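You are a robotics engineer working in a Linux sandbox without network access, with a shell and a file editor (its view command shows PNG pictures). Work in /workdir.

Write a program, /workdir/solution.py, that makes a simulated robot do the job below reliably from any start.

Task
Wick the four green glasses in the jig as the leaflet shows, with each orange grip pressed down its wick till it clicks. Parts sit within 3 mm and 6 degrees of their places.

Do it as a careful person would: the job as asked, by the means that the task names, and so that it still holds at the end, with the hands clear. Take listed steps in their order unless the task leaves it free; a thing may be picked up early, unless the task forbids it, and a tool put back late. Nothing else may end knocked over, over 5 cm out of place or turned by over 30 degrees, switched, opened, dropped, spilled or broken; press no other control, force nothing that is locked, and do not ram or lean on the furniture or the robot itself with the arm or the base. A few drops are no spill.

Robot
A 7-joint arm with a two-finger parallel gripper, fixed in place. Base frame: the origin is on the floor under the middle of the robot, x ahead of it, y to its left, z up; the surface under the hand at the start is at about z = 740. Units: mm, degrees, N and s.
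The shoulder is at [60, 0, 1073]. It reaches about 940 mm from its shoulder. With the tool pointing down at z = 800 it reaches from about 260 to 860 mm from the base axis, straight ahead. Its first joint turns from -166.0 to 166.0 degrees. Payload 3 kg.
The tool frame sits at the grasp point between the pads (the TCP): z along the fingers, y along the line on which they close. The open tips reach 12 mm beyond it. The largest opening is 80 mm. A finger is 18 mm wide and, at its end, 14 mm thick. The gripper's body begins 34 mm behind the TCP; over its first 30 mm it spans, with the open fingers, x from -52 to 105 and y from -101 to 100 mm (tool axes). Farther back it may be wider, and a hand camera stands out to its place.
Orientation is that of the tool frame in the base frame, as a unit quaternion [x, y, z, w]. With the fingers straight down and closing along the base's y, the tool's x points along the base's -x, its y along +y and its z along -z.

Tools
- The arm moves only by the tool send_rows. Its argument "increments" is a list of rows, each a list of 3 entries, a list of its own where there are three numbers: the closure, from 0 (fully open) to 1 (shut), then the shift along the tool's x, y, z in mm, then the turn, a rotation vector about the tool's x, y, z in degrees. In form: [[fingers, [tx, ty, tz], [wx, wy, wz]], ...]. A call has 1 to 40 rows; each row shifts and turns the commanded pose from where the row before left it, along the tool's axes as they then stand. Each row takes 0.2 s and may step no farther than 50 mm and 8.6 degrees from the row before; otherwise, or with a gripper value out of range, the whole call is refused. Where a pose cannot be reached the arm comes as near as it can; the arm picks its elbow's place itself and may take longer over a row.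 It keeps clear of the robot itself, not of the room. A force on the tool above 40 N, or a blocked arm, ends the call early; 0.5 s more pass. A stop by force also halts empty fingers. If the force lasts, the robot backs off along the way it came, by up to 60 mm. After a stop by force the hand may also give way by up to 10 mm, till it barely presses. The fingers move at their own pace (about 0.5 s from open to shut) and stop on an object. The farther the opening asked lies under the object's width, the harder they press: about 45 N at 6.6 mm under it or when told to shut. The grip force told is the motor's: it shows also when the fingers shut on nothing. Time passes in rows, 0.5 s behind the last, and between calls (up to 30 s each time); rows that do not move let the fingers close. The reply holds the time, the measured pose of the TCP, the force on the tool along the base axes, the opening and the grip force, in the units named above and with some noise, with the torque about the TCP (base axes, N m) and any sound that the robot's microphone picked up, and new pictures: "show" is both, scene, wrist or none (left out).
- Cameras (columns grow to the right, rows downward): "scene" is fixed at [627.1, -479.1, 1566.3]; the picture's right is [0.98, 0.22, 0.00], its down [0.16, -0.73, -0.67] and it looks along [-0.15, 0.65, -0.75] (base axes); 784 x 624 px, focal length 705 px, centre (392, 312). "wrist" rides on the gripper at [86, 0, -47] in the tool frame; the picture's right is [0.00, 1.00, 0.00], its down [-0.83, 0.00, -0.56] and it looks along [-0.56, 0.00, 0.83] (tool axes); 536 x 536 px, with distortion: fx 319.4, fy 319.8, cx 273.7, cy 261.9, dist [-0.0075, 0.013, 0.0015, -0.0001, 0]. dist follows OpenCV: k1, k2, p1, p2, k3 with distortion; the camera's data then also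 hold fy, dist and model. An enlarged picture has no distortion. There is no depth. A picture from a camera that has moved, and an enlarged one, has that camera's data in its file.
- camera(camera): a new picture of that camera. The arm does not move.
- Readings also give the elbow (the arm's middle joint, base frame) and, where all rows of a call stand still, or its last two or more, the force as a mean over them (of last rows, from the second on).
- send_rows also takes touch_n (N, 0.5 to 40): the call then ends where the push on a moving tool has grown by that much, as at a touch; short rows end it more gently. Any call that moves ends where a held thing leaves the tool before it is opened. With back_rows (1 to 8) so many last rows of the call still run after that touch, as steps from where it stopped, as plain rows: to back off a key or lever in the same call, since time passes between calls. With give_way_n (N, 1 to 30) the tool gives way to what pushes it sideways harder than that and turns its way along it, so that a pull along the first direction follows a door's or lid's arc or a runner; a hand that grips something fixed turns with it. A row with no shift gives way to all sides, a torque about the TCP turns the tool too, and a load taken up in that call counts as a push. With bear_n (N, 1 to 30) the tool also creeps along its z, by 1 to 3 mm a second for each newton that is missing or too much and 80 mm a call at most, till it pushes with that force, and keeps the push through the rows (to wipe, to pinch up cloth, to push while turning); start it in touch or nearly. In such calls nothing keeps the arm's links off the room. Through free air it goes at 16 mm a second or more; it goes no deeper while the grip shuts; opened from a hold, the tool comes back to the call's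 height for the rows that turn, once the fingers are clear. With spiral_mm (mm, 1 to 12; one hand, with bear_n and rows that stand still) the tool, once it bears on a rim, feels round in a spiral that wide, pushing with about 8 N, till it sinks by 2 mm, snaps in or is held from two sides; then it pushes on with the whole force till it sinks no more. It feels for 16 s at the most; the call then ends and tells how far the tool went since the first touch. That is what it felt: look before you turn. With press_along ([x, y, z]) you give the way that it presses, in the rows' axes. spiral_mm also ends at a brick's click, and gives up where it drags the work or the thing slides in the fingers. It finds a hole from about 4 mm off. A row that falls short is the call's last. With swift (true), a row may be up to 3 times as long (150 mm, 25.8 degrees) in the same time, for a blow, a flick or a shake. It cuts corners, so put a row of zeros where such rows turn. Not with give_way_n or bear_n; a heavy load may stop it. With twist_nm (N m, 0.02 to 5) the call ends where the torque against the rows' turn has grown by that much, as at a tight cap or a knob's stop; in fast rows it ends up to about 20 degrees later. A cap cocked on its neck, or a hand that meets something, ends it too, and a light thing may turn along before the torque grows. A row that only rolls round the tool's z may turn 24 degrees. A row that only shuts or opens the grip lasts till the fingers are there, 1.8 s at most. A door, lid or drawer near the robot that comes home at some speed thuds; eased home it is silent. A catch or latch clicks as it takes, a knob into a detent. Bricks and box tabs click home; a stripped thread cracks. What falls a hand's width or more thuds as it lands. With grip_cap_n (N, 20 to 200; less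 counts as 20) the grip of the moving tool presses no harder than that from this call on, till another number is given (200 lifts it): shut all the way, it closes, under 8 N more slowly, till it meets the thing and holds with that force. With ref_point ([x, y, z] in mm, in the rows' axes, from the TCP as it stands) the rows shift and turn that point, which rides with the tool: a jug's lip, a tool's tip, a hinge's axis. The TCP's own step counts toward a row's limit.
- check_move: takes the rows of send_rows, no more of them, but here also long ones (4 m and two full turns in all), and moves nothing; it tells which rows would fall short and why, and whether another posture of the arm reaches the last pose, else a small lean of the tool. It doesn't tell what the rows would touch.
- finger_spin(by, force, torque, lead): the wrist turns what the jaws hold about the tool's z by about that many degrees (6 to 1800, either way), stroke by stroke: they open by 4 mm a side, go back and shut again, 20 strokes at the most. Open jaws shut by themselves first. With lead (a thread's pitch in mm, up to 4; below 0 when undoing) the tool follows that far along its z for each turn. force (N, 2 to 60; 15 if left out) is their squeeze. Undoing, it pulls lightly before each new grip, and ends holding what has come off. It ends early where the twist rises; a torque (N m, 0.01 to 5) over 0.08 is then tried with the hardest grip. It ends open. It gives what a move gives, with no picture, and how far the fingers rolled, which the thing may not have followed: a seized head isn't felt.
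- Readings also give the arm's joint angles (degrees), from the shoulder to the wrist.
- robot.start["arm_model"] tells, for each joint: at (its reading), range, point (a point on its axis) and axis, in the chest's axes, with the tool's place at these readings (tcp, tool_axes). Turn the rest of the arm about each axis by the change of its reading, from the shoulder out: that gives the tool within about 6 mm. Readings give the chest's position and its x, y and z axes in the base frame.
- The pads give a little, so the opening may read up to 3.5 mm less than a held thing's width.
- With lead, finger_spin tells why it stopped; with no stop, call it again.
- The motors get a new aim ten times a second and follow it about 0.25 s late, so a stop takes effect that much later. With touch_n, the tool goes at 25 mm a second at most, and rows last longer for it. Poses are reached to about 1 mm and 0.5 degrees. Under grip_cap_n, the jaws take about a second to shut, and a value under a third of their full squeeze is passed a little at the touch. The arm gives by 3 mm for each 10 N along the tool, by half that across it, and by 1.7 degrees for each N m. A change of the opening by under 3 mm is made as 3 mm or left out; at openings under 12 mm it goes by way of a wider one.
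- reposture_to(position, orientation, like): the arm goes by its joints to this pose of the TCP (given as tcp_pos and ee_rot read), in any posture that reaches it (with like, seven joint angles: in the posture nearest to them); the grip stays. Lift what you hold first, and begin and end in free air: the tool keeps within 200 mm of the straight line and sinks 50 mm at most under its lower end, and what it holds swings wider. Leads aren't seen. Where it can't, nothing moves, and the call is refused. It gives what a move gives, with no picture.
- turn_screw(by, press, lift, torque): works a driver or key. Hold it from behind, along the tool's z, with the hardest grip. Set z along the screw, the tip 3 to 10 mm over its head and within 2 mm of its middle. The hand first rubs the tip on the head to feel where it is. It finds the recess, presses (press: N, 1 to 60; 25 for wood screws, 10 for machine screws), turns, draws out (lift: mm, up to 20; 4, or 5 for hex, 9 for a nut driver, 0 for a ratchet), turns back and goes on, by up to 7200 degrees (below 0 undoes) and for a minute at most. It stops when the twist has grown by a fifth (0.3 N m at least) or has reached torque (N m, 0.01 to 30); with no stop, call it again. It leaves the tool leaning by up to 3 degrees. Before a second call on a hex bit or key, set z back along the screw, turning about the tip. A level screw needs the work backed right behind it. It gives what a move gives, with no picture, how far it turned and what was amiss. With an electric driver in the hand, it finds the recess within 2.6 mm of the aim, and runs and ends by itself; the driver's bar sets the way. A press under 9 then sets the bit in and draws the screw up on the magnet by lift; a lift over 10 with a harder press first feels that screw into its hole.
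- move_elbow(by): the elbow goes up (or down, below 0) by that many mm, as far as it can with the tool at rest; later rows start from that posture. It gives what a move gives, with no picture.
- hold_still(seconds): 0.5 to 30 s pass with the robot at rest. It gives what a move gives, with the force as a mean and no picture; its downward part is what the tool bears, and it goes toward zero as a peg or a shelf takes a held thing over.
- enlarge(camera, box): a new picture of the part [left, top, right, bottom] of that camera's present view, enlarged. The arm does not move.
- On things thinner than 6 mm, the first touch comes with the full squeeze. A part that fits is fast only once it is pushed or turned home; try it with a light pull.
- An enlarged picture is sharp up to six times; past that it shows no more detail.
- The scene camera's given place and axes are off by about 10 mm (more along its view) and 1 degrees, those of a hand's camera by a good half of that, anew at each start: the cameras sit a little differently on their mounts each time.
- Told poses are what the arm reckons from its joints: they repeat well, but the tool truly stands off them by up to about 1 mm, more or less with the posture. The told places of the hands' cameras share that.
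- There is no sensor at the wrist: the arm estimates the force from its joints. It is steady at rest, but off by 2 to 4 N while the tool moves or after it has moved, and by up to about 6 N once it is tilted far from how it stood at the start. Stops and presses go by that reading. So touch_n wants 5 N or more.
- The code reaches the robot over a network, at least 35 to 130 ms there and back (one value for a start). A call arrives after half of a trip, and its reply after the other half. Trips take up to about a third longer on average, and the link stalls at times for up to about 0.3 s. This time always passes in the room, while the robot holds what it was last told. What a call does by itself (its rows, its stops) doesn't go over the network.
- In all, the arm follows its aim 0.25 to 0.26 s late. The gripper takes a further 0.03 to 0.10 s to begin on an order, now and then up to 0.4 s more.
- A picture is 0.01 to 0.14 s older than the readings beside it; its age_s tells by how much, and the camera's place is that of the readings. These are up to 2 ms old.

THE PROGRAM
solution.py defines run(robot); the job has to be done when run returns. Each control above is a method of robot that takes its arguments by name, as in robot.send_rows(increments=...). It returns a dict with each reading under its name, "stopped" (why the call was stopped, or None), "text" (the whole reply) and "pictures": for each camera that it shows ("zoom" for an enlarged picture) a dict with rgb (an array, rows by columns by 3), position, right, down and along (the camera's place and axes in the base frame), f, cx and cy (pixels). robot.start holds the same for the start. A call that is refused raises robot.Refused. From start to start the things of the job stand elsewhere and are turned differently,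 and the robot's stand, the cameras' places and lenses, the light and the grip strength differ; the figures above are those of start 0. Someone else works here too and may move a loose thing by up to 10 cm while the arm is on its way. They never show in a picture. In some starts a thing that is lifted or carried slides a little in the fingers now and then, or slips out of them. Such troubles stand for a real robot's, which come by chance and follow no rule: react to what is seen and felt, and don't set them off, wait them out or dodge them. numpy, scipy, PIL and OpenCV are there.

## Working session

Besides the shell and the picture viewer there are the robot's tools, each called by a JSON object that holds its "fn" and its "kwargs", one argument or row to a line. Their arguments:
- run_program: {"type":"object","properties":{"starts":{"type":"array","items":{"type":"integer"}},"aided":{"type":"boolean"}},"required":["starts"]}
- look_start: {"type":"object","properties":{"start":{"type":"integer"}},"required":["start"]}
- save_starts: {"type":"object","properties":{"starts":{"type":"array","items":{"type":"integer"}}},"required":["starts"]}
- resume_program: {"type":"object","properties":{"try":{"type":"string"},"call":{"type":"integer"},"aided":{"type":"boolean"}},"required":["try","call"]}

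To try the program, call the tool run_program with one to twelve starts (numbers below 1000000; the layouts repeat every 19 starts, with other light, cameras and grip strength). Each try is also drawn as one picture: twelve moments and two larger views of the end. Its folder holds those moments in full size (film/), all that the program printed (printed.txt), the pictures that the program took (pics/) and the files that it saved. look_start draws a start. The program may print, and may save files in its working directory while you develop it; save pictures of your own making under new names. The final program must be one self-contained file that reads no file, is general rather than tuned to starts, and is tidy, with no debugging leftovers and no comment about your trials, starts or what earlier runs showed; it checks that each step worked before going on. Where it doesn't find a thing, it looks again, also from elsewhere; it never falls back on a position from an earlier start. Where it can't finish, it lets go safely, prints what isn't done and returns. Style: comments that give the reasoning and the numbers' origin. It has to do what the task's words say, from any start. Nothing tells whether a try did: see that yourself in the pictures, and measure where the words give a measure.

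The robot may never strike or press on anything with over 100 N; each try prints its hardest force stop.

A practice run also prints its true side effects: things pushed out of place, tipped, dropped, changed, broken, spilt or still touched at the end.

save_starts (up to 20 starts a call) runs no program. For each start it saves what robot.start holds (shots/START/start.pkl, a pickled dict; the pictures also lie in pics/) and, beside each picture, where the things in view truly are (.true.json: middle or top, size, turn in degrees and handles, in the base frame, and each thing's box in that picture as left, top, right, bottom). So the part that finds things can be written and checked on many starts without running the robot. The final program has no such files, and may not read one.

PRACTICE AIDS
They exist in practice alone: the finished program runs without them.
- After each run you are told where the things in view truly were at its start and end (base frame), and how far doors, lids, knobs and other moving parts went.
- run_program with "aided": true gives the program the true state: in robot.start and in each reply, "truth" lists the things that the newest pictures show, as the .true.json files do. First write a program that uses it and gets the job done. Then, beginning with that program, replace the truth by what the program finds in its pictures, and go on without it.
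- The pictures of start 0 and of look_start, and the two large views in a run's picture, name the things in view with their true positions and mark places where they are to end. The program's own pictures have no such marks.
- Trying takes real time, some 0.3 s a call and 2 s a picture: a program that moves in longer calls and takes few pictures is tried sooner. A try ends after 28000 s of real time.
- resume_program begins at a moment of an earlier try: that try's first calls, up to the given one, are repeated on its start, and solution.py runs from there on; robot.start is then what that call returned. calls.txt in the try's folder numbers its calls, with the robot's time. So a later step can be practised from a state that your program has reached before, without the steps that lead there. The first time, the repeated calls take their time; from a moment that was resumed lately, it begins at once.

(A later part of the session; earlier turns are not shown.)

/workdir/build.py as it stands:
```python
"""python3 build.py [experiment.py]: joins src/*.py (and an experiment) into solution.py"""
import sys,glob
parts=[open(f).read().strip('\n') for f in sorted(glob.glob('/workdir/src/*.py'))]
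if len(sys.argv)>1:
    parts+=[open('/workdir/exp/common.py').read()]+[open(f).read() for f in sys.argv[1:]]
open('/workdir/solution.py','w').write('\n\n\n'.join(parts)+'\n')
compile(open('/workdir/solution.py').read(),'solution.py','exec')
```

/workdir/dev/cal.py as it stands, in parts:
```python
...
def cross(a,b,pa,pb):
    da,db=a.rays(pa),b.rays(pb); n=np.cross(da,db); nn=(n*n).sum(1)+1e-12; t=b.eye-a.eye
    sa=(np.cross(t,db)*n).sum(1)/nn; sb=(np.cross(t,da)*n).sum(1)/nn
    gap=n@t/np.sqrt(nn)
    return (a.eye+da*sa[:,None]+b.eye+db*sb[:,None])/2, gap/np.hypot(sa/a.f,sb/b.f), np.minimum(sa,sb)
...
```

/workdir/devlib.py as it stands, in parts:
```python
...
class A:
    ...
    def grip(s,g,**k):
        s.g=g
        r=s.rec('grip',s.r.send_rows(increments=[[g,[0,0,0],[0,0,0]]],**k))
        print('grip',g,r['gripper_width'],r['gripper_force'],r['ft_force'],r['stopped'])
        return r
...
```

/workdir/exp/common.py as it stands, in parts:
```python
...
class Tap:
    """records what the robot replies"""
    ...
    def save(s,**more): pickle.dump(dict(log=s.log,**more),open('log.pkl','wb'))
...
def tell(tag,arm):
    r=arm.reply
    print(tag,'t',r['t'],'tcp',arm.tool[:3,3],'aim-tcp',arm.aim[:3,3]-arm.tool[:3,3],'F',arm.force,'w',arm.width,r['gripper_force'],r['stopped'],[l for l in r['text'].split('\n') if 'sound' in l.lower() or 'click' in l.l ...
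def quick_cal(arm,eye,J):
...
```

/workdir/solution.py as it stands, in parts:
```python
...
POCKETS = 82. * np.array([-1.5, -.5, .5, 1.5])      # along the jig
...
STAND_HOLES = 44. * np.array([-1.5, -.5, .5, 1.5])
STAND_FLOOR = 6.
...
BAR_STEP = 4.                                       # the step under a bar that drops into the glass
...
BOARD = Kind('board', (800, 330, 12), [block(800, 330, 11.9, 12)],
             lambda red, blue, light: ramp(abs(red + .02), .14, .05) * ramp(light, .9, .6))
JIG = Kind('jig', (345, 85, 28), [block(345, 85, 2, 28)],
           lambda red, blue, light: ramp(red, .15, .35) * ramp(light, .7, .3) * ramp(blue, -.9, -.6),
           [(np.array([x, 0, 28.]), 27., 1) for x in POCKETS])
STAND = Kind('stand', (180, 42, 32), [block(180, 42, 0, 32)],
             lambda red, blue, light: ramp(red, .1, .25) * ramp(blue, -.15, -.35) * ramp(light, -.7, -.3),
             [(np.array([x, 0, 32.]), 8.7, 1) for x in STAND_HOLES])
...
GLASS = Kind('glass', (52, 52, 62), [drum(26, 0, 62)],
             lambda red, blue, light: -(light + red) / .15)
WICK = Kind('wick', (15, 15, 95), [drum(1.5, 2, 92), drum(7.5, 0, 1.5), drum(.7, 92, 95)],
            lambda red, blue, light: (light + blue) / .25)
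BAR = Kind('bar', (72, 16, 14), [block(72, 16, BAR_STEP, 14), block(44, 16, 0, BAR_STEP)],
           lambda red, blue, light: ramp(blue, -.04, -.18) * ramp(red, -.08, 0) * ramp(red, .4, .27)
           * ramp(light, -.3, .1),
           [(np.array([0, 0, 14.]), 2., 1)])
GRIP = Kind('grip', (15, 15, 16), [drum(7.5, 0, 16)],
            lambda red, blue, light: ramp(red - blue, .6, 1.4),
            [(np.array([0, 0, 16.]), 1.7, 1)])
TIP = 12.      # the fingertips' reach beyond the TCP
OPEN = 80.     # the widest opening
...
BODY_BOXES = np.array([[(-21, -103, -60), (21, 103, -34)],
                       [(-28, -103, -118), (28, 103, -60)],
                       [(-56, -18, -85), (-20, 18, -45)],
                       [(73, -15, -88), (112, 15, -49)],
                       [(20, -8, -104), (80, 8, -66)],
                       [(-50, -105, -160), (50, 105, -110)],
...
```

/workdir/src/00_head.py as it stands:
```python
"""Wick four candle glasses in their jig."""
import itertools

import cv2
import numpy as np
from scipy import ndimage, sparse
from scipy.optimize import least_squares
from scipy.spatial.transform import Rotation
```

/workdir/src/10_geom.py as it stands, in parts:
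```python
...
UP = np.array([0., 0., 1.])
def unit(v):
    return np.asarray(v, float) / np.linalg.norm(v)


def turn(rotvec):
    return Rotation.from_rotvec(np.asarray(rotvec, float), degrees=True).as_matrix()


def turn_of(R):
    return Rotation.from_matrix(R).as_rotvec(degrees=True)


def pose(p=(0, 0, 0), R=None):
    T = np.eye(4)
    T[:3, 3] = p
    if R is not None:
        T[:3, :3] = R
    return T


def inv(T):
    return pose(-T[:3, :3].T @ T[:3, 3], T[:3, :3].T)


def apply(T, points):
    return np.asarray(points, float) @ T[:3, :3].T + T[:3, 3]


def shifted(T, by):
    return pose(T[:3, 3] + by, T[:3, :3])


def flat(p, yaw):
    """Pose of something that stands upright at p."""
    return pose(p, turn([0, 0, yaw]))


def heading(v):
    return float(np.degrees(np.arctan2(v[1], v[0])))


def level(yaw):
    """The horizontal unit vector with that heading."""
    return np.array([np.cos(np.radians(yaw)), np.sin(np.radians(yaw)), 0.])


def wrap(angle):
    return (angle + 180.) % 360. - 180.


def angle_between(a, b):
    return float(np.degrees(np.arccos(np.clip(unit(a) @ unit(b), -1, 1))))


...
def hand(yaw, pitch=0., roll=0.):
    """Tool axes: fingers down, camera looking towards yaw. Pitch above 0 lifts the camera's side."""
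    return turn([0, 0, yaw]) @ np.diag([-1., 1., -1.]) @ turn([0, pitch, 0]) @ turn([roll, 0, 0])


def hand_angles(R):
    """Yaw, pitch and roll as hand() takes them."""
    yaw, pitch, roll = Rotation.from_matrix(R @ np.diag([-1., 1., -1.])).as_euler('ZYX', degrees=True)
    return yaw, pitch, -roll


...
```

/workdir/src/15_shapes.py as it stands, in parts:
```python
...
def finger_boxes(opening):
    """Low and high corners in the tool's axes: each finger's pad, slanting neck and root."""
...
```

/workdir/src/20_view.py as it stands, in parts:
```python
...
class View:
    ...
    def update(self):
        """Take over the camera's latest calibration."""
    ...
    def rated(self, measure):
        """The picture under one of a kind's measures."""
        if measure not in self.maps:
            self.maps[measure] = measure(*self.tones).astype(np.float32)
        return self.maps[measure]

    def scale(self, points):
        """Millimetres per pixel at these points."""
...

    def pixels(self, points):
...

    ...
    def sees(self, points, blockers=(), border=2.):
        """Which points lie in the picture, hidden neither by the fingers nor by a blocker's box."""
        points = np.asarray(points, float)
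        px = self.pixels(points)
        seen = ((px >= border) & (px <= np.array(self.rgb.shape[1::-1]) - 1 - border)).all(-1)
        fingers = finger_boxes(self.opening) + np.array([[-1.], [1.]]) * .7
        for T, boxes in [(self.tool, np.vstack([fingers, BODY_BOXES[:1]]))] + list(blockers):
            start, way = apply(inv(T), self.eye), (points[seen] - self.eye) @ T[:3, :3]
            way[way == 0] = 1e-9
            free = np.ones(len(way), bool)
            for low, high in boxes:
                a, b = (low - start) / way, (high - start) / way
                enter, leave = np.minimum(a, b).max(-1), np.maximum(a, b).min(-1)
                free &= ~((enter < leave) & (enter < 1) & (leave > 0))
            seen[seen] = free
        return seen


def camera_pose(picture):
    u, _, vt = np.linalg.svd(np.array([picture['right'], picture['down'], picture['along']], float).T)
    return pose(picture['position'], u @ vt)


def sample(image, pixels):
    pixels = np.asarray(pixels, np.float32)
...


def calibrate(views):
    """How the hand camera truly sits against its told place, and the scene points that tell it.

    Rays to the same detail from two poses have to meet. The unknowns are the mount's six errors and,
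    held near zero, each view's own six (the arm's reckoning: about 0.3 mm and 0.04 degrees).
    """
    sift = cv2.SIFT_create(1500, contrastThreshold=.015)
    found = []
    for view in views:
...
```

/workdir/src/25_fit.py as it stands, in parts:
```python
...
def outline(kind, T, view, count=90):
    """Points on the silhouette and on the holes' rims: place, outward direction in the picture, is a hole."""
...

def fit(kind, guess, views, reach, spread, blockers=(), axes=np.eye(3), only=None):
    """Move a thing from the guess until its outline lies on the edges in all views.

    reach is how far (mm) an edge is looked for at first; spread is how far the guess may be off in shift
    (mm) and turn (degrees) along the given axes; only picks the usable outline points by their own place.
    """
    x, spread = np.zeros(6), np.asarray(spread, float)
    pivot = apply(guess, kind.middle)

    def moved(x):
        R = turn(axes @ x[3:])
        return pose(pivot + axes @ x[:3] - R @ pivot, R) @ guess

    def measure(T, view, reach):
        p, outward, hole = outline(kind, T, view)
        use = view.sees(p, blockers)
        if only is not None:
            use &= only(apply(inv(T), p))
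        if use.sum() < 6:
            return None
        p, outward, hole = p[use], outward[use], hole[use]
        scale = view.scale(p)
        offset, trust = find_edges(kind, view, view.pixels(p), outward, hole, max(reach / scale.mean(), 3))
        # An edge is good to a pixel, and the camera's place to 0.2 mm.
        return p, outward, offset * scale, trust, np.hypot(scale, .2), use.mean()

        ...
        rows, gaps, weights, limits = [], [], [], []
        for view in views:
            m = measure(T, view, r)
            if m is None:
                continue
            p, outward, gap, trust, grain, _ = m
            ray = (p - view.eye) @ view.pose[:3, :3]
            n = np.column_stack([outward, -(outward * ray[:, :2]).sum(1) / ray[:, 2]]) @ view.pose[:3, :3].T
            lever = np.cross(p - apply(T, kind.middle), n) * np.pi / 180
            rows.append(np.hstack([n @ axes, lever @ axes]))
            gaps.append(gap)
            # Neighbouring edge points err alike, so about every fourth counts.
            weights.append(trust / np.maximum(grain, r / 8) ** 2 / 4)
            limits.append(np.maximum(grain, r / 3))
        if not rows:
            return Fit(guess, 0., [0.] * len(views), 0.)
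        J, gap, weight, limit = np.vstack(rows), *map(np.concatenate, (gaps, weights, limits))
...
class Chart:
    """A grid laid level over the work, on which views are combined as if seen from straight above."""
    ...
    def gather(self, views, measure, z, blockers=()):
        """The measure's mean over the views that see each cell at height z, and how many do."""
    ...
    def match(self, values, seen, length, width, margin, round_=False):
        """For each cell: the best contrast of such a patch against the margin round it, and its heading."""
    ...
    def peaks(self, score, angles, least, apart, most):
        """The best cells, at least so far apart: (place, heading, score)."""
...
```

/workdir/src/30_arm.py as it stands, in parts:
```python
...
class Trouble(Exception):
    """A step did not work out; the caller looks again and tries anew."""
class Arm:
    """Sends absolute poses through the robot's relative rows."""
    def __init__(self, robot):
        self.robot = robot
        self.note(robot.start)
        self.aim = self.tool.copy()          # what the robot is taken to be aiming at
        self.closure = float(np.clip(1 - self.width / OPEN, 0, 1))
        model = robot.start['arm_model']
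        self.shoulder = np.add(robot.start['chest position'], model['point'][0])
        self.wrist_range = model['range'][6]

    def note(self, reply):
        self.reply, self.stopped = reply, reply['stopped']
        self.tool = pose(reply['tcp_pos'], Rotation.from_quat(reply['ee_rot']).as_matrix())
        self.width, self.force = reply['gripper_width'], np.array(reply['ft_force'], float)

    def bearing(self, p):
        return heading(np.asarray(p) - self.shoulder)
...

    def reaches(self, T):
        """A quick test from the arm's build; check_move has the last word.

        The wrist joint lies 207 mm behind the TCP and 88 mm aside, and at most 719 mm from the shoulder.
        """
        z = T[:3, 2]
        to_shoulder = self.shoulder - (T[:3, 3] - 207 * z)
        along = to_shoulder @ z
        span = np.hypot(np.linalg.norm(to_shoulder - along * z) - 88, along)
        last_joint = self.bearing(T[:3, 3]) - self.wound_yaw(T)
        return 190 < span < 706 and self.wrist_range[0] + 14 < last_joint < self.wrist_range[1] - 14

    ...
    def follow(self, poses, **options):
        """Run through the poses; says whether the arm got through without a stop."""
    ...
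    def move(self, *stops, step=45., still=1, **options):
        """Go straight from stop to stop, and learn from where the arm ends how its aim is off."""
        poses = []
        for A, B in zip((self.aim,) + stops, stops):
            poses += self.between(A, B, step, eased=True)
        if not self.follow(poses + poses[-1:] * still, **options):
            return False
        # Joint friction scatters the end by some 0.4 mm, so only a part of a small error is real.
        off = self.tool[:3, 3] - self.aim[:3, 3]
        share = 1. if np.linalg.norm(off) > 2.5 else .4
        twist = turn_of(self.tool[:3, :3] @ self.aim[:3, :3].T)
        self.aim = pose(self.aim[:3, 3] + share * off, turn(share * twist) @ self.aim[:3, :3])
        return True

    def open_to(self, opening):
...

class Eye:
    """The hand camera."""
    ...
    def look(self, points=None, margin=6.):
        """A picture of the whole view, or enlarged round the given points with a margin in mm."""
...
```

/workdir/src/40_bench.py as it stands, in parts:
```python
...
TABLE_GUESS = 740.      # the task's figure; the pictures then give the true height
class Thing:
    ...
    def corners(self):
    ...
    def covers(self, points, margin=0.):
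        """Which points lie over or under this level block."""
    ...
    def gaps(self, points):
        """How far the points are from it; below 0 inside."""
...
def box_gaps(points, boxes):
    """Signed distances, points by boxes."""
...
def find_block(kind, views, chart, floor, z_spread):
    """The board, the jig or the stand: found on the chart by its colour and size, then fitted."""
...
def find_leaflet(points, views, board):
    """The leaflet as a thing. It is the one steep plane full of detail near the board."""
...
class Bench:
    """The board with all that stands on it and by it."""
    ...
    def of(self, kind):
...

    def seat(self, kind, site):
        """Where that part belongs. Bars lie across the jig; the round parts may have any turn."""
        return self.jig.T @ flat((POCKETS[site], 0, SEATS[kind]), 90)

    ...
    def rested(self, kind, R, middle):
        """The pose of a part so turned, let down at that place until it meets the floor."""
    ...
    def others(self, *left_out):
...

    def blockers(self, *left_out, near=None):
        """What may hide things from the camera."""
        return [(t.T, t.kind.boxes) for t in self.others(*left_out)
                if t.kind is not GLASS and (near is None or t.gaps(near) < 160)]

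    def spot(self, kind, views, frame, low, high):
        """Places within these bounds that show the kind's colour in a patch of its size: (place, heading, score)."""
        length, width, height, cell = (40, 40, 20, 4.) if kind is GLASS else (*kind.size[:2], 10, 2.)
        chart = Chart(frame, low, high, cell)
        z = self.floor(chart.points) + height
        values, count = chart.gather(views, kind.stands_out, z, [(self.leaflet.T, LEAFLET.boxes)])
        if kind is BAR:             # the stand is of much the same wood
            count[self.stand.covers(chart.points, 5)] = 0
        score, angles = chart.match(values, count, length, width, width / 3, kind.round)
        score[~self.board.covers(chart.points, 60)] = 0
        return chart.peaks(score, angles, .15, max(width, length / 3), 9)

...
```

View /tmp/m.png

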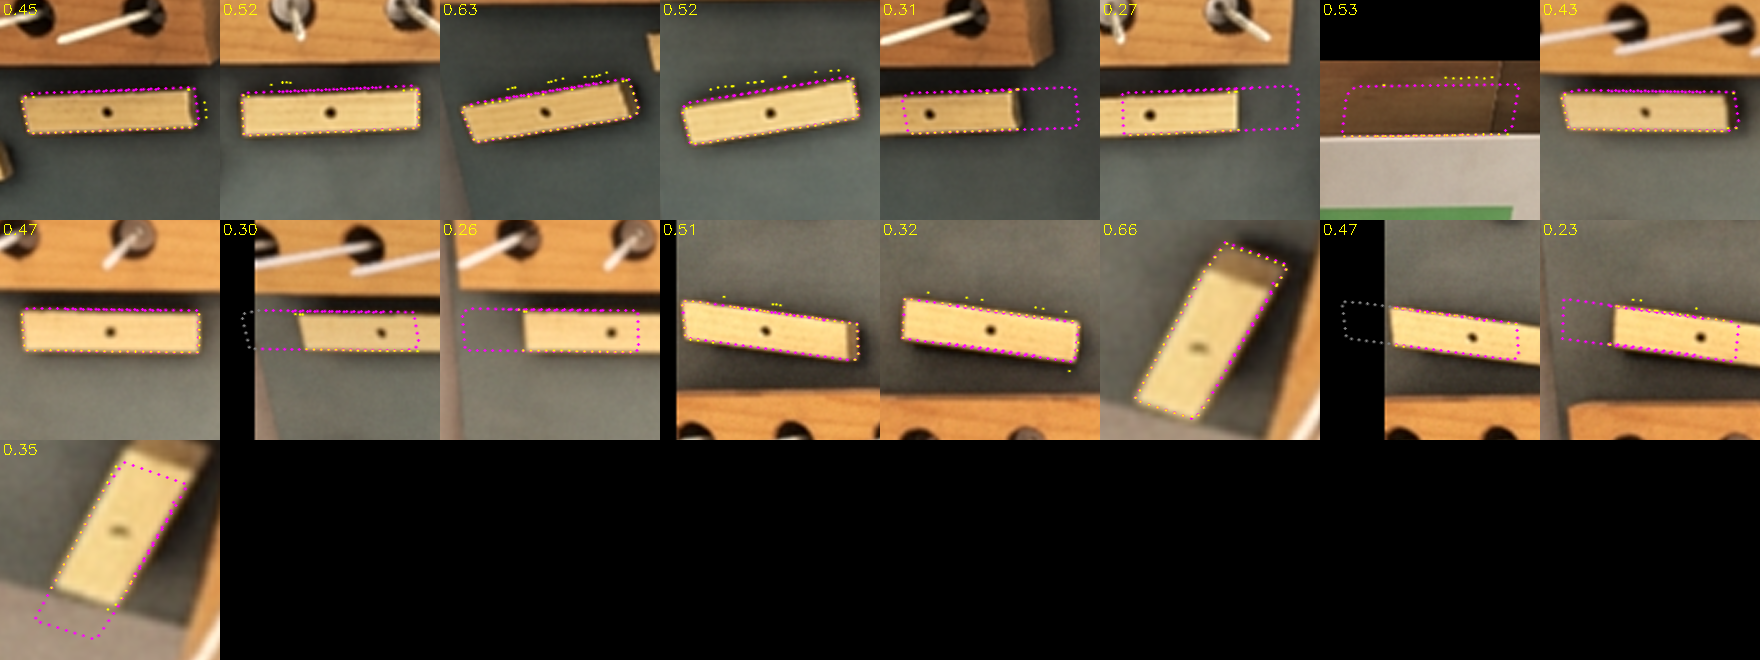

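```bash
cd /workdir; python3 - <<'E'
s=open('src/20_view.py').read()
a=s.index("        for T, boxes in [(self.tool"); b=s.index("def camera_pose")
s=s[:a]+'''        seen[seen] = in_sight(self.eye, points[seen], [(self.tool, np.vstack([fingers, BODY_BOXES[:1]])), *blockers])
        return seen


def in_sight(eye, points, blockers):
    """Which points no box hides from the eye. A blocker is a pose and its boxes."""
    free = np.ones(len(points), bool)
    for T, boxes in blockers:
        start, way = apply(inv(T), eye), (points - eye) @ T[:3, :3]
        way[way == 0] = 1e-9
        for low, high in boxes:
            a, b = (low - start) / way, (high - start) / way
            enter, leave = np.minimum(a, b).max(-1), np.maximum(a, b).min(-1)
            free &= ~((enter < leave) & (enter < 1) & (leave > 0))
    return free


'''+s[b:]
open('src/20_view.py','w').write(s)

s=open('src/25_fit.py').read()
s=s.replace("def fit(kind, guess, views, reach, spread, blockers=(), axes=np.eye(3), only=None):",
'''def slide(kind, guess, views, span, blockers=(), axes=np.eye(3)[:2]):
    """The guess shifted along two axes, by up to span, to where its outline best parts the kind's look
    from the background; and how well (-1 to 1). It brings a rough guess within the reach of fit()."""
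    grid = np.linspace(-span, span, 15)
    shifts = np.stack(np.meshgrid(grid, grid), -1).reshape(-1, 2) @ axes
    total, count = np.zeros(len(shifts)), 20
    for view in views:
        p, outward, hole = outline(kind, guess, view)
        use = view.sees(p, blockers) & ~hole
        if use.any():
            px = view.pixels(p[use] + shifts[:, None])
            across = outward[use] * np.maximum(span / 7 / view.scale(p[use]), 1.5)[:, None]
            image = view.rated(kind.looks)
            total += np.clip(sample(image, px - across) - sample(image, px + across), -1, 1).sum(1)
            count += use.sum()
    score = total / count - .02 * np.linalg.norm(shifts, axis=1) / span
    return shifted(guess, shifts[score.argmax()]), float(score.max())


def fit(kind, guess, views, reach, spread, blockers=(), axes=np.eye(3), pivot=None):''')
s=s.replace('''(mm) and turn (degrees) along the given axes; only picks the usable outline points by their own place.''','''(mm) and turn (degrees) along the given axes, turning about the pivot (its middle if left out).''')
s=s.replace("    pivot = apply(guess, kind.middle)\n","    pivot = apply(guess, kind.middle) if pivot is None else pivot\n")
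s=s.replace('''        if only is not None:
            use &= only(apply(inv(T), p))
''','')
s=s.replace("lever = np.cross(p - apply(T, kind.middle), n)","lever = np.cross(p - pivot - axes @ x[:3], n)")
open('src/25_fit.py','w').write(s)

s=open('src/40_bench.py').read()
a=s.index("    def spot(")
s=s[:a]+'''    def spot(self, kind, views):
        """Places that show the kind's colour in a patch of its size: (place, heading, score)."""
        length, width, height, cell = (40, 40, 20, 4.) if kind is GLASS else (*kind.size[:2], 10, 2.)
        # Parts can have dropped off the board, but the table ends 15 mm before its near edge.
        half = np.array(BOARD.size[:2]) / 2
        chart = Chart(self.board.T, -half - (50, 15), half + (50, 80), cell)
        z = self.floor(chart.points) + height
        values, count = chart.gather(views, kind.stands_out, z, [(self.leaflet.T, LEAFLET.boxes)])
        if kind is BAR:             # the stand is of much the same wood
            count[self.stand.covers(chart.points, 5)] = 0
        chart.points[..., 2] = z
        return chart.peaks(*chart.match(values, count, length, width, width / 3, kind.round), .2, .9 * width, 12)

    def make_out(self, kind, place, yaw, views, blockers, upright_only=False):
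        """The best fit of a part at about that place: upright if that fits well, else however it may rest."""
        span = 6 + kind.size[2] / 3

        def guess(R):
            T, score = slide(kind, self.rested(kind, R, place), views, span, blockers)
            return score, self.rested(kind, R, apply(T, kind.middle))

        def fitted(T, lean):
            return fit(kind, T, views, span / 3, [6, 6, 1 + lean / 2, lean, lean, 10], blockers)
        upright = turn([0, 0, yaw])
        best = fitted(guess(upright)[1], .3)
        if best.support < SURE and not upright_only:
            leans = [0, 180] + [tilt for tilt in ((22, 90) if kind.round else (90,))]
            turns = [turn(tilt * level(yaw + a)) @ upright for tilt in leans
                     for a in (range(0, 360, 30 if kind.round else 180) if tilt % 180 else [0])]
            guesses = sorted(map(guess, turns), key=lambda g: -g[0])[:6]
            other = max((fitted(T, 12) for _, T in guesses), key=lambda f: f.support)
            # A free fit always does a little better than a bound one.
            best = other if other.support > best.support + .06 else best
        return best


SURE, FAIR = .8, .55        # outline support: no need to look further; a thing is there
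'''
s=s.replace('''    def blockers(self, *left_out, near=None):
        """What may hide things from the camera."""
        return [(t.T, t.kind.boxes) for t in self.others(*left_out)
                if t.kind is not GLASS and (near is None or t.gaps(near) < 160)]
''','''    def blockers(self, near, *left_out):
        """What may hide that place from the camera. Glass hides nothing."""
        return [(t.T, t.kind.boxes) for t in self.others(*left_out) if t.kind is not GLASS and t.gaps(near) < 160]
''')
open('src/40_bench.py','w').write(s)
E
cat > src/50_plan.py <<'E'
# ---------------------------------------------------------------- grasps and ways

AMPLE = 12.      # mm of clearance; more than this is no better


class Room:
    """Tells how far the hand, and what it holds, keeps from everything else."""

    def __init__(self, bench, *left_out):
        self.bench = bench
        self.points = np.vstack([thing.skin() for thing in bench.others(*left_out)])
        self.tree = cKDTree(self.points)

    def headroom(self, points):
        """Height over the floor. Rags lie off the board's ends, heaped up to 100 mm; that is allowed for."""
        beyond = abs(apply(inv(self.bench.board.T), points)[:, 0]) - BOARD.size[0] / 2 - 45
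        return points[:, 2] - self.bench.floor(points) - np.clip(1.3 * beyond, 0, 110)

    def gap(self, T, opening, held=None):
        """The least clearance, at most AMPLE. The body's shape is less well known, so it counts as 3 mm fatter."""
        local = apply(inv(T), self.points)
        least = self.headroom(apply(T, BODY_CORNERS)).min() - 3
        for boxes, extra in ((finger_boxes(opening), 0), (BODY_BOXES, 3)):
            near = ((local > boxes[:, 0].min(0) - AMPLE - extra) & (local < boxes[:, 1].max(0) + AMPLE + extra)).all(1)
            if near.any():
                least = min(least, box_gaps(local[near], boxes).min() - extra)
        if held is not None:
            skin = apply(T @ held.in_hand, held.kind.skin)
            least = min(least, self.tree.query(skin, distance_upper_bound=AMPLE)[0].min() - 2, self.headroom(skin).min())
        return min(least, AMPLE)

    def tip_gap(self, T, width, opening):
        """How high the fingertips stay over the floor while they close, if they are up to 1 mm off."""
        x, y, z = np.meshgrid(np.linspace(-10, 10, 6), np.linspace(width / 2, opening / 2 + 15, 6), np.linspace(-6, TIP, 6))
        tips = np.stack([x, y, z], -1).reshape(-1, 3)
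        return self.headroom(apply(T, np.vstack([tips, tips * (1, -1, 1)]))).min()


BODY_CORNERS = np.vstack([corners(*box) for box in BODY_BOXES])
PAD = np.array([0., 0., 3.])       # the middle of the pads, which are 18 mm square


class Hold:
    """A way to take a part: the tool's pose in the part's own axes, and the width between the pads."""

    def __init__(self, kind, spin, pitch, along=0.):
        R = hand(spin, pitch)
        corner = 9 * (abs(R[2, 0]) + abs(R[2, 2]))       # how far the pads reach down from their middle
        # Glass and wick are taken by the top. At the seat the pads have to stay 2 mm over the glass's rim
        # with a bar, and 2 mm over the bar with a grip.
        height = {GLASS: 46., WICK: 79., BAR: BAR_STEP + 2 + corner, GRIP: 2 + corner}[kind]
        self.G = pose((along, 0, height) - R @ PAD, R)
        by_ends = kind is BAR and spin % 180 != 0
        self.width = 3. if kind is WICK else kind.size[0 if by_ends else 1]
        self.cost = abs(along) / 20 + 1.5 * by_ends
        self.key = (pitch, along, 0 if kind.round else spin % 180)       # holds with one key are set down alike


def holds(part):
    """All holds worth trying. Round parts that lean or lie are taken with the fingers level."""
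    pitches = np.arange(-90., 91., 7.5) if part.tilt < 135 else np.arange(90., 271., 7.5)
    if not part.kind.round:
        return [Hold(BAR, spin, pitch, along) for pitch in pitches for spin in (0, 90, 180, 270)
                for along in ((0, -12, 12, -24, 24) if spin % 180 == 0 else (0,))]
    spins = np.arange(0., 360., 15.) + heading(part.T[2, :3])
    return [Hold(part.kind, spin, pitch) for pitch in pitches for spin in spins]


def awkwardness(T, arm):
    """A cost for the hand's lean and the wrist's winding; endless where the arm cannot or should not go."""
    _, pitch, roll = hand_angles(T[:3, :3])
    if not (-50 < pitch < 70 and abs(roll) < 20 and arm.reaches(T)):
        return np.inf
    return (pitch / 25) ** 2 + abs(pitch) / 30 + (roll / 6) ** 2 + (wrap(hand_angles(T[:3, :3])[0] - arm.bearing(T[:3, 3])) / 200) ** 2


def tightness(gap):
    return np.inf if gap < 1.5 else 12 / gap - 12 / AMPLE


class Plan:
    """How one part is taken (pick: the tool's pose) and where it goes (goal: the part's pose)."""

    def __init__(self, part, hold, pick, opening, goal, site, cost):
        self.part, self.hold, self.pick, self.opening = part, hold, pick, opening
        self.goal, self.site, self.cost = goal, site, cost


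def take_with(part, hold, room):
    """The tool's pose, the opening and the cost of taking the part so."""
    best = None, None, np.inf
    for spare, cost in ((8, 0), (4, .8)):
        opening = min(hold.width + 2 * spare, OPEN)
        T = part.T @ hold.G
        T = shifted(T, UP * max(1 - room.tip_gap(T, hold.width, opening), 0))
        # After that lift the pads must still cover the part's middle line, and the palm must clear it.
        local = apply(inv(T), part.skin())
        between = (abs(local[:, 0]) < 8) & (local[:, 2] < TIP - 2.5) & (local[:, 2] > -5)
        if not between.any() or np.ptp(local[between, 1]) < .93 * hold.width or box_gaps(local, BODY_BOXES).min() < 5:
            continue
        cost += tightness(min(room.gap(T, opening), room.gap(T, hold.width)))
        if cost < best[2]:
            best = T, opening, cost
        if cost < .8:
            break
    return best


def best_plan(part, goals, bench, arm):
    """The easiest way to bring the part to one of the goals, which are (pose, site, cost); None if there is none."""
    room, best, ends = Room(bench, part), None, {}
    for cost, hold in sorted(((hold.cost + awkwardness(part.T @ hold.G, arm), hold) for hold in holds(part)),
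                             key=lambda pair: pair[0]):
        limit = np.inf if best is None else best.cost
        if cost >= limit:
            break
        pick, opening, more = take_with(part, hold, room)
        if cost + more >= limit:
            continue
        G = inv(part.T) @ pick
        key = hold.key + (round(float(np.linalg.norm(G[:3, 3] - hold.G[:3, 3]))),)
        if key not in ends:
            ends[key] = best_end(part, G, hold, goals, room, arm)
        tool, site, last = ends[key]
        if cost + more + last < limit:
            best = Plan(part, hold, pick, opening, tool @ inv(G), site, cost + more + last)
    return best


def best_end(part, G, hold, goals, room, arm):
    """Where the tool sets the part down: pose, site and cost. The part may be turned about the vertical."""
    options = []
    for goal, site, cost in goals:
        middle = apply(goal, part.kind.middle)
        for yaw in range(0, 360, 15 if part.kind.round or site is None else 180):
            T = flat(middle, yaw) @ shifted(goal, -middle) @ G
            options.append((cost + awkwardness(T, arm), T, site))
    best = None, None, np.inf
    for cost, T, site in sorted(options, key=lambda option: option[0]):
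        if cost >= best[2]:
            break
        cost += tightness(min(room.gap(T, hold.width), room.gap(T, min(hold.width + 12, OPEN))))
        if cost < best[2] and (site is not None or room.tip_gap(T, hold.width, hold.width + 12) > .5):
            best = T, site, cost
    return best


def way(start, goal, room, arm, opening, held):
    """Stops that lead up, across and down to the goal, no higher than needed; None if there are none."""
    middle = (start[:3, 3] + goal[:3, 3]) / 2
    middle[:2] *= min(1, 600 / np.linalg.norm(middle[:2]))
    for z in np.arange(max(start[2, 3], goal[2, 3]), 1200, 15):
        # Straight across, or by way of a place near the robot where the hand has room to turn.
        for via in ([], [pose(middle, start[:3, :3]), pose(middle, goal[:3, :3])]):
            stops = [pose((*T[:2, 3], z), T[:3, :3]) for T in [start, *via, goal]]
            poses = stops[:1] + [T for A, B in zip(stops, stops[1:]) for T in arm.between(A, B, 15, 7)]
            if all(arm.reaches(T, 8) for T in poses) and all(room.gap(T, opening, held) >= AMPLE - 2 for T in poses):
                return stops + [goal]
    return None
E
cat > src/60_job.py <<'E'
# ---------------------------------------------------------------- the job

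LOOK_HEIGHT = 55.      # mm above a grasp: the part is then in the middle of the picture, clear of the fingers


class Job:
    def __init__(self, robot):
        self.robot = robot
        self.arm = Arm(robot)
        self.eye = Eye(robot, self.arm)
        self.bench = None
        self.held = None

    # ------------------------------------------------------------ getting about

    def go(self, *stops, **options):
        """Move in free air; a stop there means that something is not as it was thought to be."""
        done = self.arm.move(*stops, **options)
        self.check_hold()
        if not done:
            raise Trouble(f'a move was cut short ({self.arm.stopped})')

    def check_hold(self):
        if self.held is not None and self.arm.width < .4 * self.held.width:
            part, self.held = self.held, None
            part.T = self.arm.tool @ part.in_hand
            raise Lost(part, 'it slipped out of the fingers')

    def travel(self, goal):
        stops = way(self.arm.aim, goal, Room(self.bench, self.held), self.arm, self.arm.width, self.held)
        if stops is None:
            raise Trouble('no clear way')
        self.go(*stops, still=3)

    def feel_to(self, goal, force, gentle=6.):
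        """Move straight to the goal until something pushes back; says whether something did.

        The arm stops 0.25 s late, so the last millimetres go at 10 mm/s, which adds under 10 N.
        """
        start = self.arm.aim
        length = np.linalg.norm(goal[:3, 3] - start[:3, 3])
        near = shifted(goal, (start[:3, 3] - goal[:3, 3]) * min(gentle / max(length, 1e-6), 1))
        poses = self.arm.between(start, near, 5) * int(length > gentle) + self.arm.between(near, goal, 2)
        touched = not self.arm.follow(poses + poses[-1:], touch_n=force)
        self.check_hold()
        return touched

    # ------------------------------------------------------------ looking

    def find_jig(self):
        """Look down from high up: first where the scene camera is aimed, then to either side and nearer."""
        scene = self.robot.start['pictures']['scene']
        aim = np.add(scene['position'], np.multiply(scene['along'], (TABLE_GUESS - scene['position'][2]) / scene['along'][2]))
        for aside, radius in ((0, np.hypot(*aim[:2]) - 40), (-30, 500), (30, 500), (-60, 500), (60, 500)):
            bearing = heading(aim) + aside
            self.go(pose(np.clip(radius, 400, 650) * level(bearing) + UP * (TABLE_GUESS + 430), hand(bearing, 20)), still=3)
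            view = self.eye.look()
            chart = Chart(flat(view.eye + 420 * view.pose[:3, 2], 0), (-480, -480), (480, 480), 5)
            jig = find_block(JIG, [view], chart, TABLE_GUESS + BOARD.size[2], 15)
            if jig is not None:
                return jig, view
        raise Trouble('the jig is not to be seen')

    def facing(self, T):
        """The same level pose, turned half round if need be, so that its y points away from the robot."""
        return T if T[:3, 1] @ level(self.arm.bearing(T[:3, 3])) > 0 else T @ flat((0, 0, 0), 180)

    def tour(self, frame, stops):
        """Pictures from (along, across, height, yaw, pitch, roll), all counted from the frame."""
        views = []
        for u, v, z, yaw, pitch, roll in stops:
            T = pose(apply(frame, (u, v, z)), hand(heading(frame[:3, 1]) + yaw, pitch, roll))
            if self.bench is None:
                self.go(T, still=3)
            else:
                self.travel(T)
            views.append(self.eye.look())
        return views

    def set_up(self):
        """Calibrate the hand camera and find all that stays put. Returns pictures of the whole board."""
        jig, first = self.find_jig()
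        frame = self.facing(jig.T)
        views = self.tour(frame, SWEEP)
        for again in range(3):
            # The jig's grain and the leaflet, seen with the hand turned and leant every way.
            views += self.tour(shifted(frame, UP * 25 * again), [
                (100, 30, 240, 60, 0, 15), (90, 10, 190, 30, -10, 0), (0, 20, 220, 0, 25, 0),
                (-90, 10, 190, -30, -10, 0), (-100, 30, 240, -60, 0, -15)])
            found = calibrate([first] + views)
            if found is None:
                continue
            self.eye.fix, points = found
            middle = apply(frame, np.stack(np.meshgrid(np.arange(-300., 300., 8.), np.arange(-170., 100., 8.), 0.), -1)[:, :, 0])
            self.eye.grey = np.median(np.vstack([sample(v.smooth, v.pixels(middle))[v.sees(middle)] for v in views]), 0)
            for view in [first] + views:
                view.update()
            on_top = points[jig.covers(points, -5) & (abs(points[:, 2] - jig.T[2, 3] - JIG.size[2]) < 20)]
            floor = np.median(on_top[:, 2]) - JIG.size[2] if len(on_top) > 20 else jig.T[2, 3]
            chart = Chart(frame, (-560, -340), (560, 340), 4)
            blocks = [find_block(BOARD, [first] + views[:len(SWEEP)], chart, floor - BOARD.size[2], .01),
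                      find_block(JIG, views, chart, floor, .01), find_block(STAND, views, chart, floor, .01)]
            leaflet = blocks[0] and find_leaflet(points, [first] + views, blocks[0])
            if all(blocks) and leaflet:
                for block_ in blocks:
                    block_.T = self.facing(block_.T)
                self.bench = Bench(*blocks, leaflet)
                return views
        raise Trouble('the board, the jig, the stand or the leaflet could not be made out')

    def close_looks(self, place, size, count, *left_out):
        """Enlarged pictures of a place from well different sides, all with a clear line of sight."""
        room, blockers = Room(self.bench, self.held), self.bench.blockers(place, *left_out)
        probes = place + corners(*[[s * min(size / 4, 10)] * 2 + [z] for s, z in ((-1, 0), (1, 4))])
        options = []
        for yaw, pitch in itertools.product(range(0, 360, 30), (-15, 0, 15)):
            R = hand(self.arm.bearing(place) + yaw, pitch)
            camera = pose(R=R) @ self.eye.mount
            for distance in (170, 210, 260, 320):
                T = pose(place - camera[:3, 2] * (distance + size / 2) - camera[:3, 3], R)
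                if self.arm.reaches(T) and room.gap(T, self.arm.width, self.held) >= AMPLE:
                    clear = in_sight(T[:3, 3] + camera[:3, 3], probes, blockers).mean()
                    options.append((T, camera[:3, 2], 60 * clear - distance / 8 - abs(wrap(yaw)) / 12 - abs(pitch) / 3))
                    break
        views = []
        while options and len(views) < count:
            T = max(options, key=lambda o: o[2] + min([45] + [angle_between(o[1], v.pose[:3, 2]) for v in views]))[0]
            self.travel(T)
            views.append(self.eye.look(place + corners([-size / 2] * 3, [size / 2] * 3)))
        return views

    def inspect(self, kind, place, yaw, *left_out):
        """Make out a part from close by."""
        views = self.close_looks(place, max(kind.size) + 16, 3, *left_out)
        return self.bench.make_out(kind, place, yaw, views, self.bench.blockers(place, *left_out))

    def count_in(self, kind, views):
        """Add to the bench such parts of that kind as these pictures show and it does not know yet."""
        bench, found = self.bench, []
        if kind is WICK:
            for x in STAND_HOLES:
                T = bench.stand.T @ pose((x, 0, STAND_FLOOR))
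                found.append(fit(WICK, T, views, 3, [1, 1, .5, 1, 1, .01], bench.blockers(T[:3, 3]), pivot=T[:3, 3]))
        else:
            found = [bench.make_out(kind, place, yaw, views, bench.blockers(place), upright_only=True)
                     for place, yaw, _ in bench.spot(kind, views)]
        for f in sorted(found, key=lambda f: -f.support):
            part = Thing(kind, f.T)
            if len(bench.of(kind)) == len(POCKETS) or f.support < .25:
                break
            if any(other.gaps(part.middle) < 4 for other in bench.of(kind)):
                continue
            if f.support < SURE and kind is not WICK:
                f = self.inspect(kind, part.middle, heading(f.T[:3, 0]))
                part.T = f.T
            if f.support > FAIR and all(other.gaps(part.middle) > 4 for other in bench.of(kind)):
                bench.parts.append(part)

    # ------------------------------------------------------------ handling

    def pick(self, plan):
        part, kind, arm = plan.part, plan.part.kind, self.arm
        G = inv(part.T) @ plan.pick
        closing = plan.pick[:3, 1]
        up = unit(UP - closing * closing[2])
        arm.closure = 1 - plan.opening / OPEN
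        self.travel(shifted(plan.pick, up * LOOK_HEIGHT))
        view, blockers = self.eye.look(), self.bench.blockers(part.middle, part)
        f = fit(kind, part.T, [view], 4, [3, 3, .5, .5, .5, 3], blockers)
        if f.support < FAIR:
            raise Lost(part, 'it is not where it was')
        part.T = f.T
        pick = part.T @ G
        if Room(self.bench, part).gap(pick, plan.opening) < 1:
            raise Trouble('the fingers would not fit beside it')
        self.go(shifted(pick, up * (LOOK_HEIGHT - 15)), still=2)
        if self.feel_to(pick, 7, gentle=0) and arm.tool[2, 3] > pick[2, 3] + 2:
            self.go(shifted(arm.aim, up * 30))
            raise Lost(part, 'the fingers met something')
        arm.open_to(0)
        # The pads give, so the opening reads up to 3.5 mm short.
        if not max(plan.hold.width - 4, .8) < arm.width < plan.hold.width + 1.5:
            arm.open_to(plan.opening)
            self.go(shifted(arm.aim, up * LOOK_HEIGHT))
            raise Lost(part, 'the fingers did not close on it')
        part.in_hand, part.width, part.site = inv(arm.tool) @ part.T, arm.width, None
        part.in_hand[1, 3] -= apply(part.in_hand, kind.middle)[1] * (part.tilt < 5)
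        self.held = part

    def see_held(self, view):
        """Measure how the part sits in the fingers now: it can slide in their plane and turn between them."""
        part, tool = self.held, view.tool
        pivot, blockers = apply(tool, PAD), []
        f = fit(part.kind, tool @ part.in_hand, [view], 4, [3, .3, 3, .5, 5, .5], blockers, tool[:3, :3], pivot)
        if f.support > .4:
            part.in_hand = inv(tool) @ f.T
        return f

    def see_site(self, view, kind, site):
        """Where the seat is, judged by what the part is to rest in."""
        bench = self.bench
        seat = bench.seat(kind, site)
        base = bench.jig if kind is GLASS else bench.at(BAR if kind is GRIP else GLASS, site)
        blockers = bench.blockers(seat[:3, 3], base, self.held) + [(view.tool @ self.held.in_hand, kind.boxes)]
        if kind is GLASS:
            blockers += [(glass.T, GLASS.boxes) for glass in bench.of(GLASS) if glass is not self.held]
        f = fit(base.kind, base.T, [view], 4, [2, 2, .2, .05, .05, .5], blockers, pivot=seat[:3, 3])
        if f.support < .4:
            raise Trouble(f'the {base.kind.name} is not where it was')
        base.T = f.T
        return bench.seat(kind, site)[:3, 3] if kind is GLASS else np.array([*base.T[:2, 3], seat[2, 3]])

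    def put_in(self, plan):
        """Carry the held part over its seat, lower it there, let go and check it."""
        part, kind, site, arm, bench = self.held, self.held.kind, plan.site, self.arm, self.bench
        mouth = bench.jig.T[2, 3] + {GLASS: JIG.size[2], WICK: SEATS[GLASS] + GLASS.size[2]}.get(kind, SEATS[WICK] + WICK.size[2])
        depth = mouth - plan.goal[2, 3]
        self.travel(shifted(plan.goal, UP * (depth + 20)) @ inv(part.in_hand))
        view = self.eye.look()
        self.see_held(view)
        seat = pose(self.see_site(view, kind, site), plan.goal[:3, :3])
        end = seat @ inv(part.in_hand)
        entry = shifted(end, UP * (depth + 4))
        if kind in (BAR, GRIP):
            entry[:2, 3] += apply(bench.at(WICK, site).T, (0, 0, WICK.size[2]))[:2] - seat[:2, 3]
        self.go(entry, step=10, still=2)
        for force in (7, 7, 10):
            self.feel_to(shifted(end, -UP * 4), force, gentle=9)
            short = arm.tool[2, 3] - end[2, 3]
            if short < 2.5:
                break
        if kind is GRIP and short < depth - 12:
            for force in (12, 18, 25, 32):
                if self.arm.clicks:
                    break
                self.feel_to(shifted(end, -UP * 10), force, gentle=14)
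            short = arm.tool[2, 3] - end[2, 3]
        if short > 2.5:
            self.go(entry, step=10)
            raise Trouble(f'the {kind.name} would not go in')
        arm.open_to(min(part.width + 14, OPEN))
        part.T, self.held = seat, None
        self.go(shifted(arm.aim, UP * LOOK_HEIGHT), step=15, still=3)
        view = self.eye.look()
        spread = [.7, .7, .3, 4, 4, .01] if kind is WICK else [2, 2, .7, .5, .5, 3]
        f = fit(kind, seat, [view], 4, spread, bench.blockers(part.middle, part), pivot=seat[:3, 3])
        part.T = f.T
        if f.support < .45 or np.linalg.norm(f.T[:3, 3] - seat[:3, 3]) > 2.5 or part.tilt > 3:
            raise Lost(part, 'it is not seated')
        part.site = site

    def next_plan(self, kind):
        bench = self.bench
        sites = [s for s in range(len(POCKETS)) if bench.at(kind, s) is None]
        goals = [(bench.seat(kind, site), site, .05 * n) for n, site in enumerate(sites)]
        for part in sorted((p for p in bench.of(kind) if p.site is None), key=lambda p: -round(p.tilt / 10)):
            plan = best_plan(part, goals, bench, self.arm)
            if plan is not None:
                return plan
        return None

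    def work(self):
        views = self.set_up()
        for kind in SEATS:
            self.count_in(kind, views)
        for kind in SEATS:
            for _ in range(8):
                plan = self.next_plan(kind)
                if plan is None:
                    break
                self.pick(plan)
                self.arm.clicks = 0
                self.put_in(plan)


class Lost(Trouble):
    """A part is not where it was thought to be."""

    def __init__(self, part, why):
        super().__init__(f'{part.kind.name}: {why}')
        self.part = part


# Steep pictures along the whole board, counted from the jig as for tour().
SWEEP = [(u, -30, 280, 0, 18, 0) for u in (-280, -95, 95, 280)]


def run(robot):
    Job(robot).work()
E
python3 - <<'E'
s=open('/workdir/src/00_head.py').read()
s=s.replace("from scipy import ndimage, sparse","from scipy import ndimage").replace("from scipy.spatial.transform","from scipy.spatial import cKDTree\nfrom scipy.spatial.transform")
open('/workdir/src/00_head.py','w').write(s)
s=open('/workdir/src/40_bench.py').read()
s=s.replace('''    def seat(self''','''    def at(self, kind, site):
        return next((part for part in self.of(kind) if part.site == site), None)

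    def seat(self''')
open('/workdir/src/40_bench.py','w').write(s)
s=open('/workdir/src/30_arm.py').read()
s=s.replace("        self.robot = robot\n        self.note(robot.start)","        self.robot = robot\n        self.clicks = 0\n        self.note(robot.start)")
s=s.replace("np.array(reply['ft_force'], float)\n","np.array(reply['ft_force'], float)\n        self.clicks += any(sound in str(reply.get('heard')) for sound in ('snap', 'click'))\n")
s=s.replace("def reaches(self, T):","def reaches(self, T, slack=0.):").replace("return 190 < span < 706 and self.wrist_range[0] + 14 < last_joint < self.wrist_range[1] - 14",
 "return 190 < span < 706 + slack and self.wrist_range[0] + 20 - slack < last_joint < self.wrist_range[1] - 20 + slack")
s=s.replace('''            poses += self.between(A, B, step, eased=True)
        if not self.follow(poses + poses[-1:] * still, **options):''','''            if not np.allclose(A, B, atol=.01):
                # A still row at each stop keeps the lagging arm from cutting the corner.
                poses += self.between(A, B, step, eased=True) + [B]
        if not self.follow(poses + [stops[-1]] * (still - bool(poses)), **options):''')
open('/workdir/src/30_arm.py','w').write(s)
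E
cat > exp/dbg.py <<'E'
# development wrapper: logs the steps, and the errors against the truth when aided
import traceback
_job=None; _out=open('steps.txt','w')
def say(*a): print(*a,file=_out,flush=True)
def uv(p):
    return np.round(apply(inv(_job.bench.jig.T),p)[:2]).astype(int).tolist()+[round(float(p[2]),1)] if _job and _job.bench else np.round(p).tolist()
def err(kind,T):
    C=[t for t in _job.robot.truth if t['name'].split()[-1]==kind.name]
    if not C: return ''
    m=apply(T,kind.middle); t=min(C,key=lambda t:np.linalg.norm(t['centre']-m))
    return 'err %s tilt %.1f/%s'%(np.round(m-t['centre'],1),angle_between(T[:3,2],UP),t['tilt'])
_fit=fit; _quiet=[0]; _fits=[]
def fit(kind,guess,views,*a,**k):
    f=_fit(kind,guess,views,*a,**k)
    if not _quiet[0]:
        _fits.append((kind.name,guess,f.T,[v.n for v in views],a,k,f.support))
        say('      fit#%d'%(len(_fits)-1),kind.name,'v%d'%views[-1].n,'sup %.2f'%f.support,'moved',np.round(apply(f.T,kind.middle)-apply(guess,kind.middle),1),'%.1fdeg'%angle_between(f.T[:3,2],guess[:3,2]),err(kind,f.T))
    return f
def _wrap(owner,name,before=None,after=None,quiet=False):
    f=getattr(owner,name) if owner else globals()[name]
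    def g(*a,**k):
        if before: before(*a,**k)
        _quiet[0]+=quiet; t=time.process_time()
        try: r=f(*a,**k)
        except Trouble as e:
            if not getattr(e,'said',0): say('  !!',name,e,'| t',_job.arm.reply['t'],'tcp',uv(_job.arm.tool[:3,3]),'w',_job.arm.width); e.said=1
            raise
        finally: _quiet[0]-=quiet; _cpu[name]=_cpu.get(name,0)+time.process_time()-t
        if after: after(r,*a,**k)
        return r
    setattr(owner,name,g) if owner else globals().__setitem__(name,g)
_cpu={}; _nv=[0]
def _count(v,*a,**k): v.n=_nv[0]; _nv[0]+=1
_wrap(Eye,'look',after=_count)
def _ang(T): return np.round(hand_angles(T[:3,:3])).astype(int).tolist()
_wrap(Job,'set_up',quiet=True,after=lambda r,j:say('setup fix',j.eye.fix[:3,3],turn_of(j.eye.fix[:3,:3]),'grey',j.eye.grey,'z %.1f'%j.bench.jig.T[2,3],[uv(t.T[:3,3]) for t in (j.bench.board,j.bench.stand,j.bench.leaflet)]))
_wrap(Job,'count_in',quiet=True,after=lambda r,j,kind,*a:say('count',kind.name,[(uv(p.middle),round(p.tilt)) for p in j.bench.of(kind)]))
_wrap(Job,'inspect',quiet=True,after=lambda f,j,kind,*a:say('   inspect',kind.name,uv(apply(f.T,kind.middle)),'v%d'%(_nv[0]-1),'sup %.2f'%f.support,np.round(f.shares,2),err(kind,f.T)))
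_wrap(Job,'pick',before=lambda j,p:say('PICK',p.part.kind.name,uv(p.part.middle),'tilt %d'%p.part.tilt,'hand',_ang(p.pick),'key',np.array(p.hold.key),'open',p.opening,'site',p.site,_ang(p.goal@inv(p.part.T)@p.pick),'cost %.1f'%p.cost,'call',len(j.robot.log)),after=lambda r,j,p:say('   width',j.arm.width,j.arm.reply['gripper_force']))
_wrap(Job,'feel_to',after=lambda r,j,goal,force,**k:r and say('   touch',force,'above goal %.1f'%(j.arm.tool[2,3]-goal[2,3]),'F',j.arm.force,j.arm.reply.get('heard',''),'' if 'changed by as much' in j.arm.stopped else j.arm.stopped))
for _n in ('put_in','travel','go','see_site','see_held'): _wrap(Job,_n)
for _n in ('way','best_plan','calibrate'): _wrap(None,_n)
_note=Arm.note
def _n2(s,r):
    _note(s,r)
    if r.get('heard') and 'snap' not in str(r['heard']): say('   HEARD',r['heard'],r['t'])
Arm.note=_n2
_Job=Job; _run=run
class Job(_Job):
    def __init__(s,robot):
        global _job
        _job=s; _Job.__init__(s,robot)
def run(robot):
    robot=Tap(robot)
    try: _run(robot)
    except Exception as e:
        say(traceback.format_exc()[-700:] if not isinstance(e,Trouble) else 'ENDED '+str(e)); print('ENDED',repr(e)[:150])
    say('cpu',{k:round(v) for k,v in _cpu.items() if v>2},'views',_nv[0])
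    b=_job.bench
    robot.save(fix=_job.eye.fix,grey=_job.eye.grey,fits=_fits,bench=b and [(t.kind.name,t.T,t.site) for t in [b.board,b.jig,b.stand,b.leaflet]+b.parts])
E
python3 build.py exp/dbg.py
```

```text
(no output)
```

{"fn": "run_program", "kwargs": {
  "starts": [12],
  "aided": true
}}

```text
start 12: the program ran to its end; ended at 90 s after 40 calls; force stops 0; side effects: none; picture: runs/012_start12/film.png
truly, at the start (base frame, mm): wicking jig middle [502.0, 231.0, 766.0], turned -45.0 degrees; candle glass middle [251.0, 380.0, 783.0], turned 26.0 degrees; candle glass middle [483.0, 387.0, 783.0], turned 9.0 degrees; candle glass middle [293.0, 526.0, 783.0], turned -133.0 degrees; candle glass middle [192.0, 305.0, 783.0], turned 178.0 degrees; waxed wick middle [622.0, 26.0, 805.0], turned -45.0 degrees; waxed wick middle [653.0, -5.0, 805.0], turned -45.0 degrees; waxed wick middle [684.0, -36.0, 805.0], turned -45.0 degrees; waxed wick middle [715.0, -67.0, 805.0], turned -45.0 degrees; centring bar middle [675.0, 72.0, 759.0], turned 41.0 degrees; centring bar middle [651.0, 221.0, 759.0], turned 126.0 degrees; centring bar middle [585.0, -26.0, 759.0], turned 159.0 degrees; centring bar middle [530.0, 64.0, 759.0], turned 163.0 degrees; wick grip middle [331.0, 188.0, 760.0], turned -57.0 degrees; wick grip middle [403.0, 83.0, 760.0], turned 78.0 degrees; wick grip middle [484.0, -4.0, 760.0], turned -21.0 degrees
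truly, at the end (base frame, mm): wicking jig middle [502.0, 231.0, 766.0], turned -45.0 degrees; candle glass middle [251.0, 380.0, 783.0], turned 26.0 degrees; candle glass middle [483.0, 387.0, 783.0], turned 9.0 degrees; candle glass middle [293.0, 526.0, 783.0], turned -133.0 degrees; candle glass middle [192.0, 305.0, 783.0], turned 178.0 degrees; waxed wick middle [622.0, 26.0, 805.0], turned -45.0 degrees; waxed wick middle [653.0, -5.0, 805.0], turned -45.0 degrees; waxed wick middle [684.0, -36.0, 805.0], turned -45.0 degrees; waxed wick middle [715.0, -67.0, 805.0], turned -45.0 degrees; centring bar middle [675.0, 72.0, 759.0], turned 41.0 degrees; centring bar middle [651.0, 221.0, 759.0], turned 126.0 degrees; centring bar middle [585.0, -26.0, 759.0], turned 159.0 degrees; centring bar middle [530.0, 64.0, 759.0], turned 163.0 degrees; wick grip middle [331.0, 188.0, 760.0], turned -57.0 degrees; wick grip middle [403.0, 83.0, 760.0], turned 78.0 degrees; wick grip middle [484.0, -4.0, 760.0], turned -21.0 degrees
ENDED Trouble('the board, the jig, the stand or the leaflet could not be made out')
```

```bash
cd /workdir; cat $(ls -d runs/* | tail -1)/steps.txt | cut -c1-220
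```

```text
  !! set_up the board, the jig, the stand or the leaflet could not be made out | t 89.9 tcp [459.0, 325.0, 1036.0] w 80.1
ENDED the board, the jig, the stand or the leaflet could not be made out
cpu {'calibrate': 51, 'set_up': 75} views 20
```

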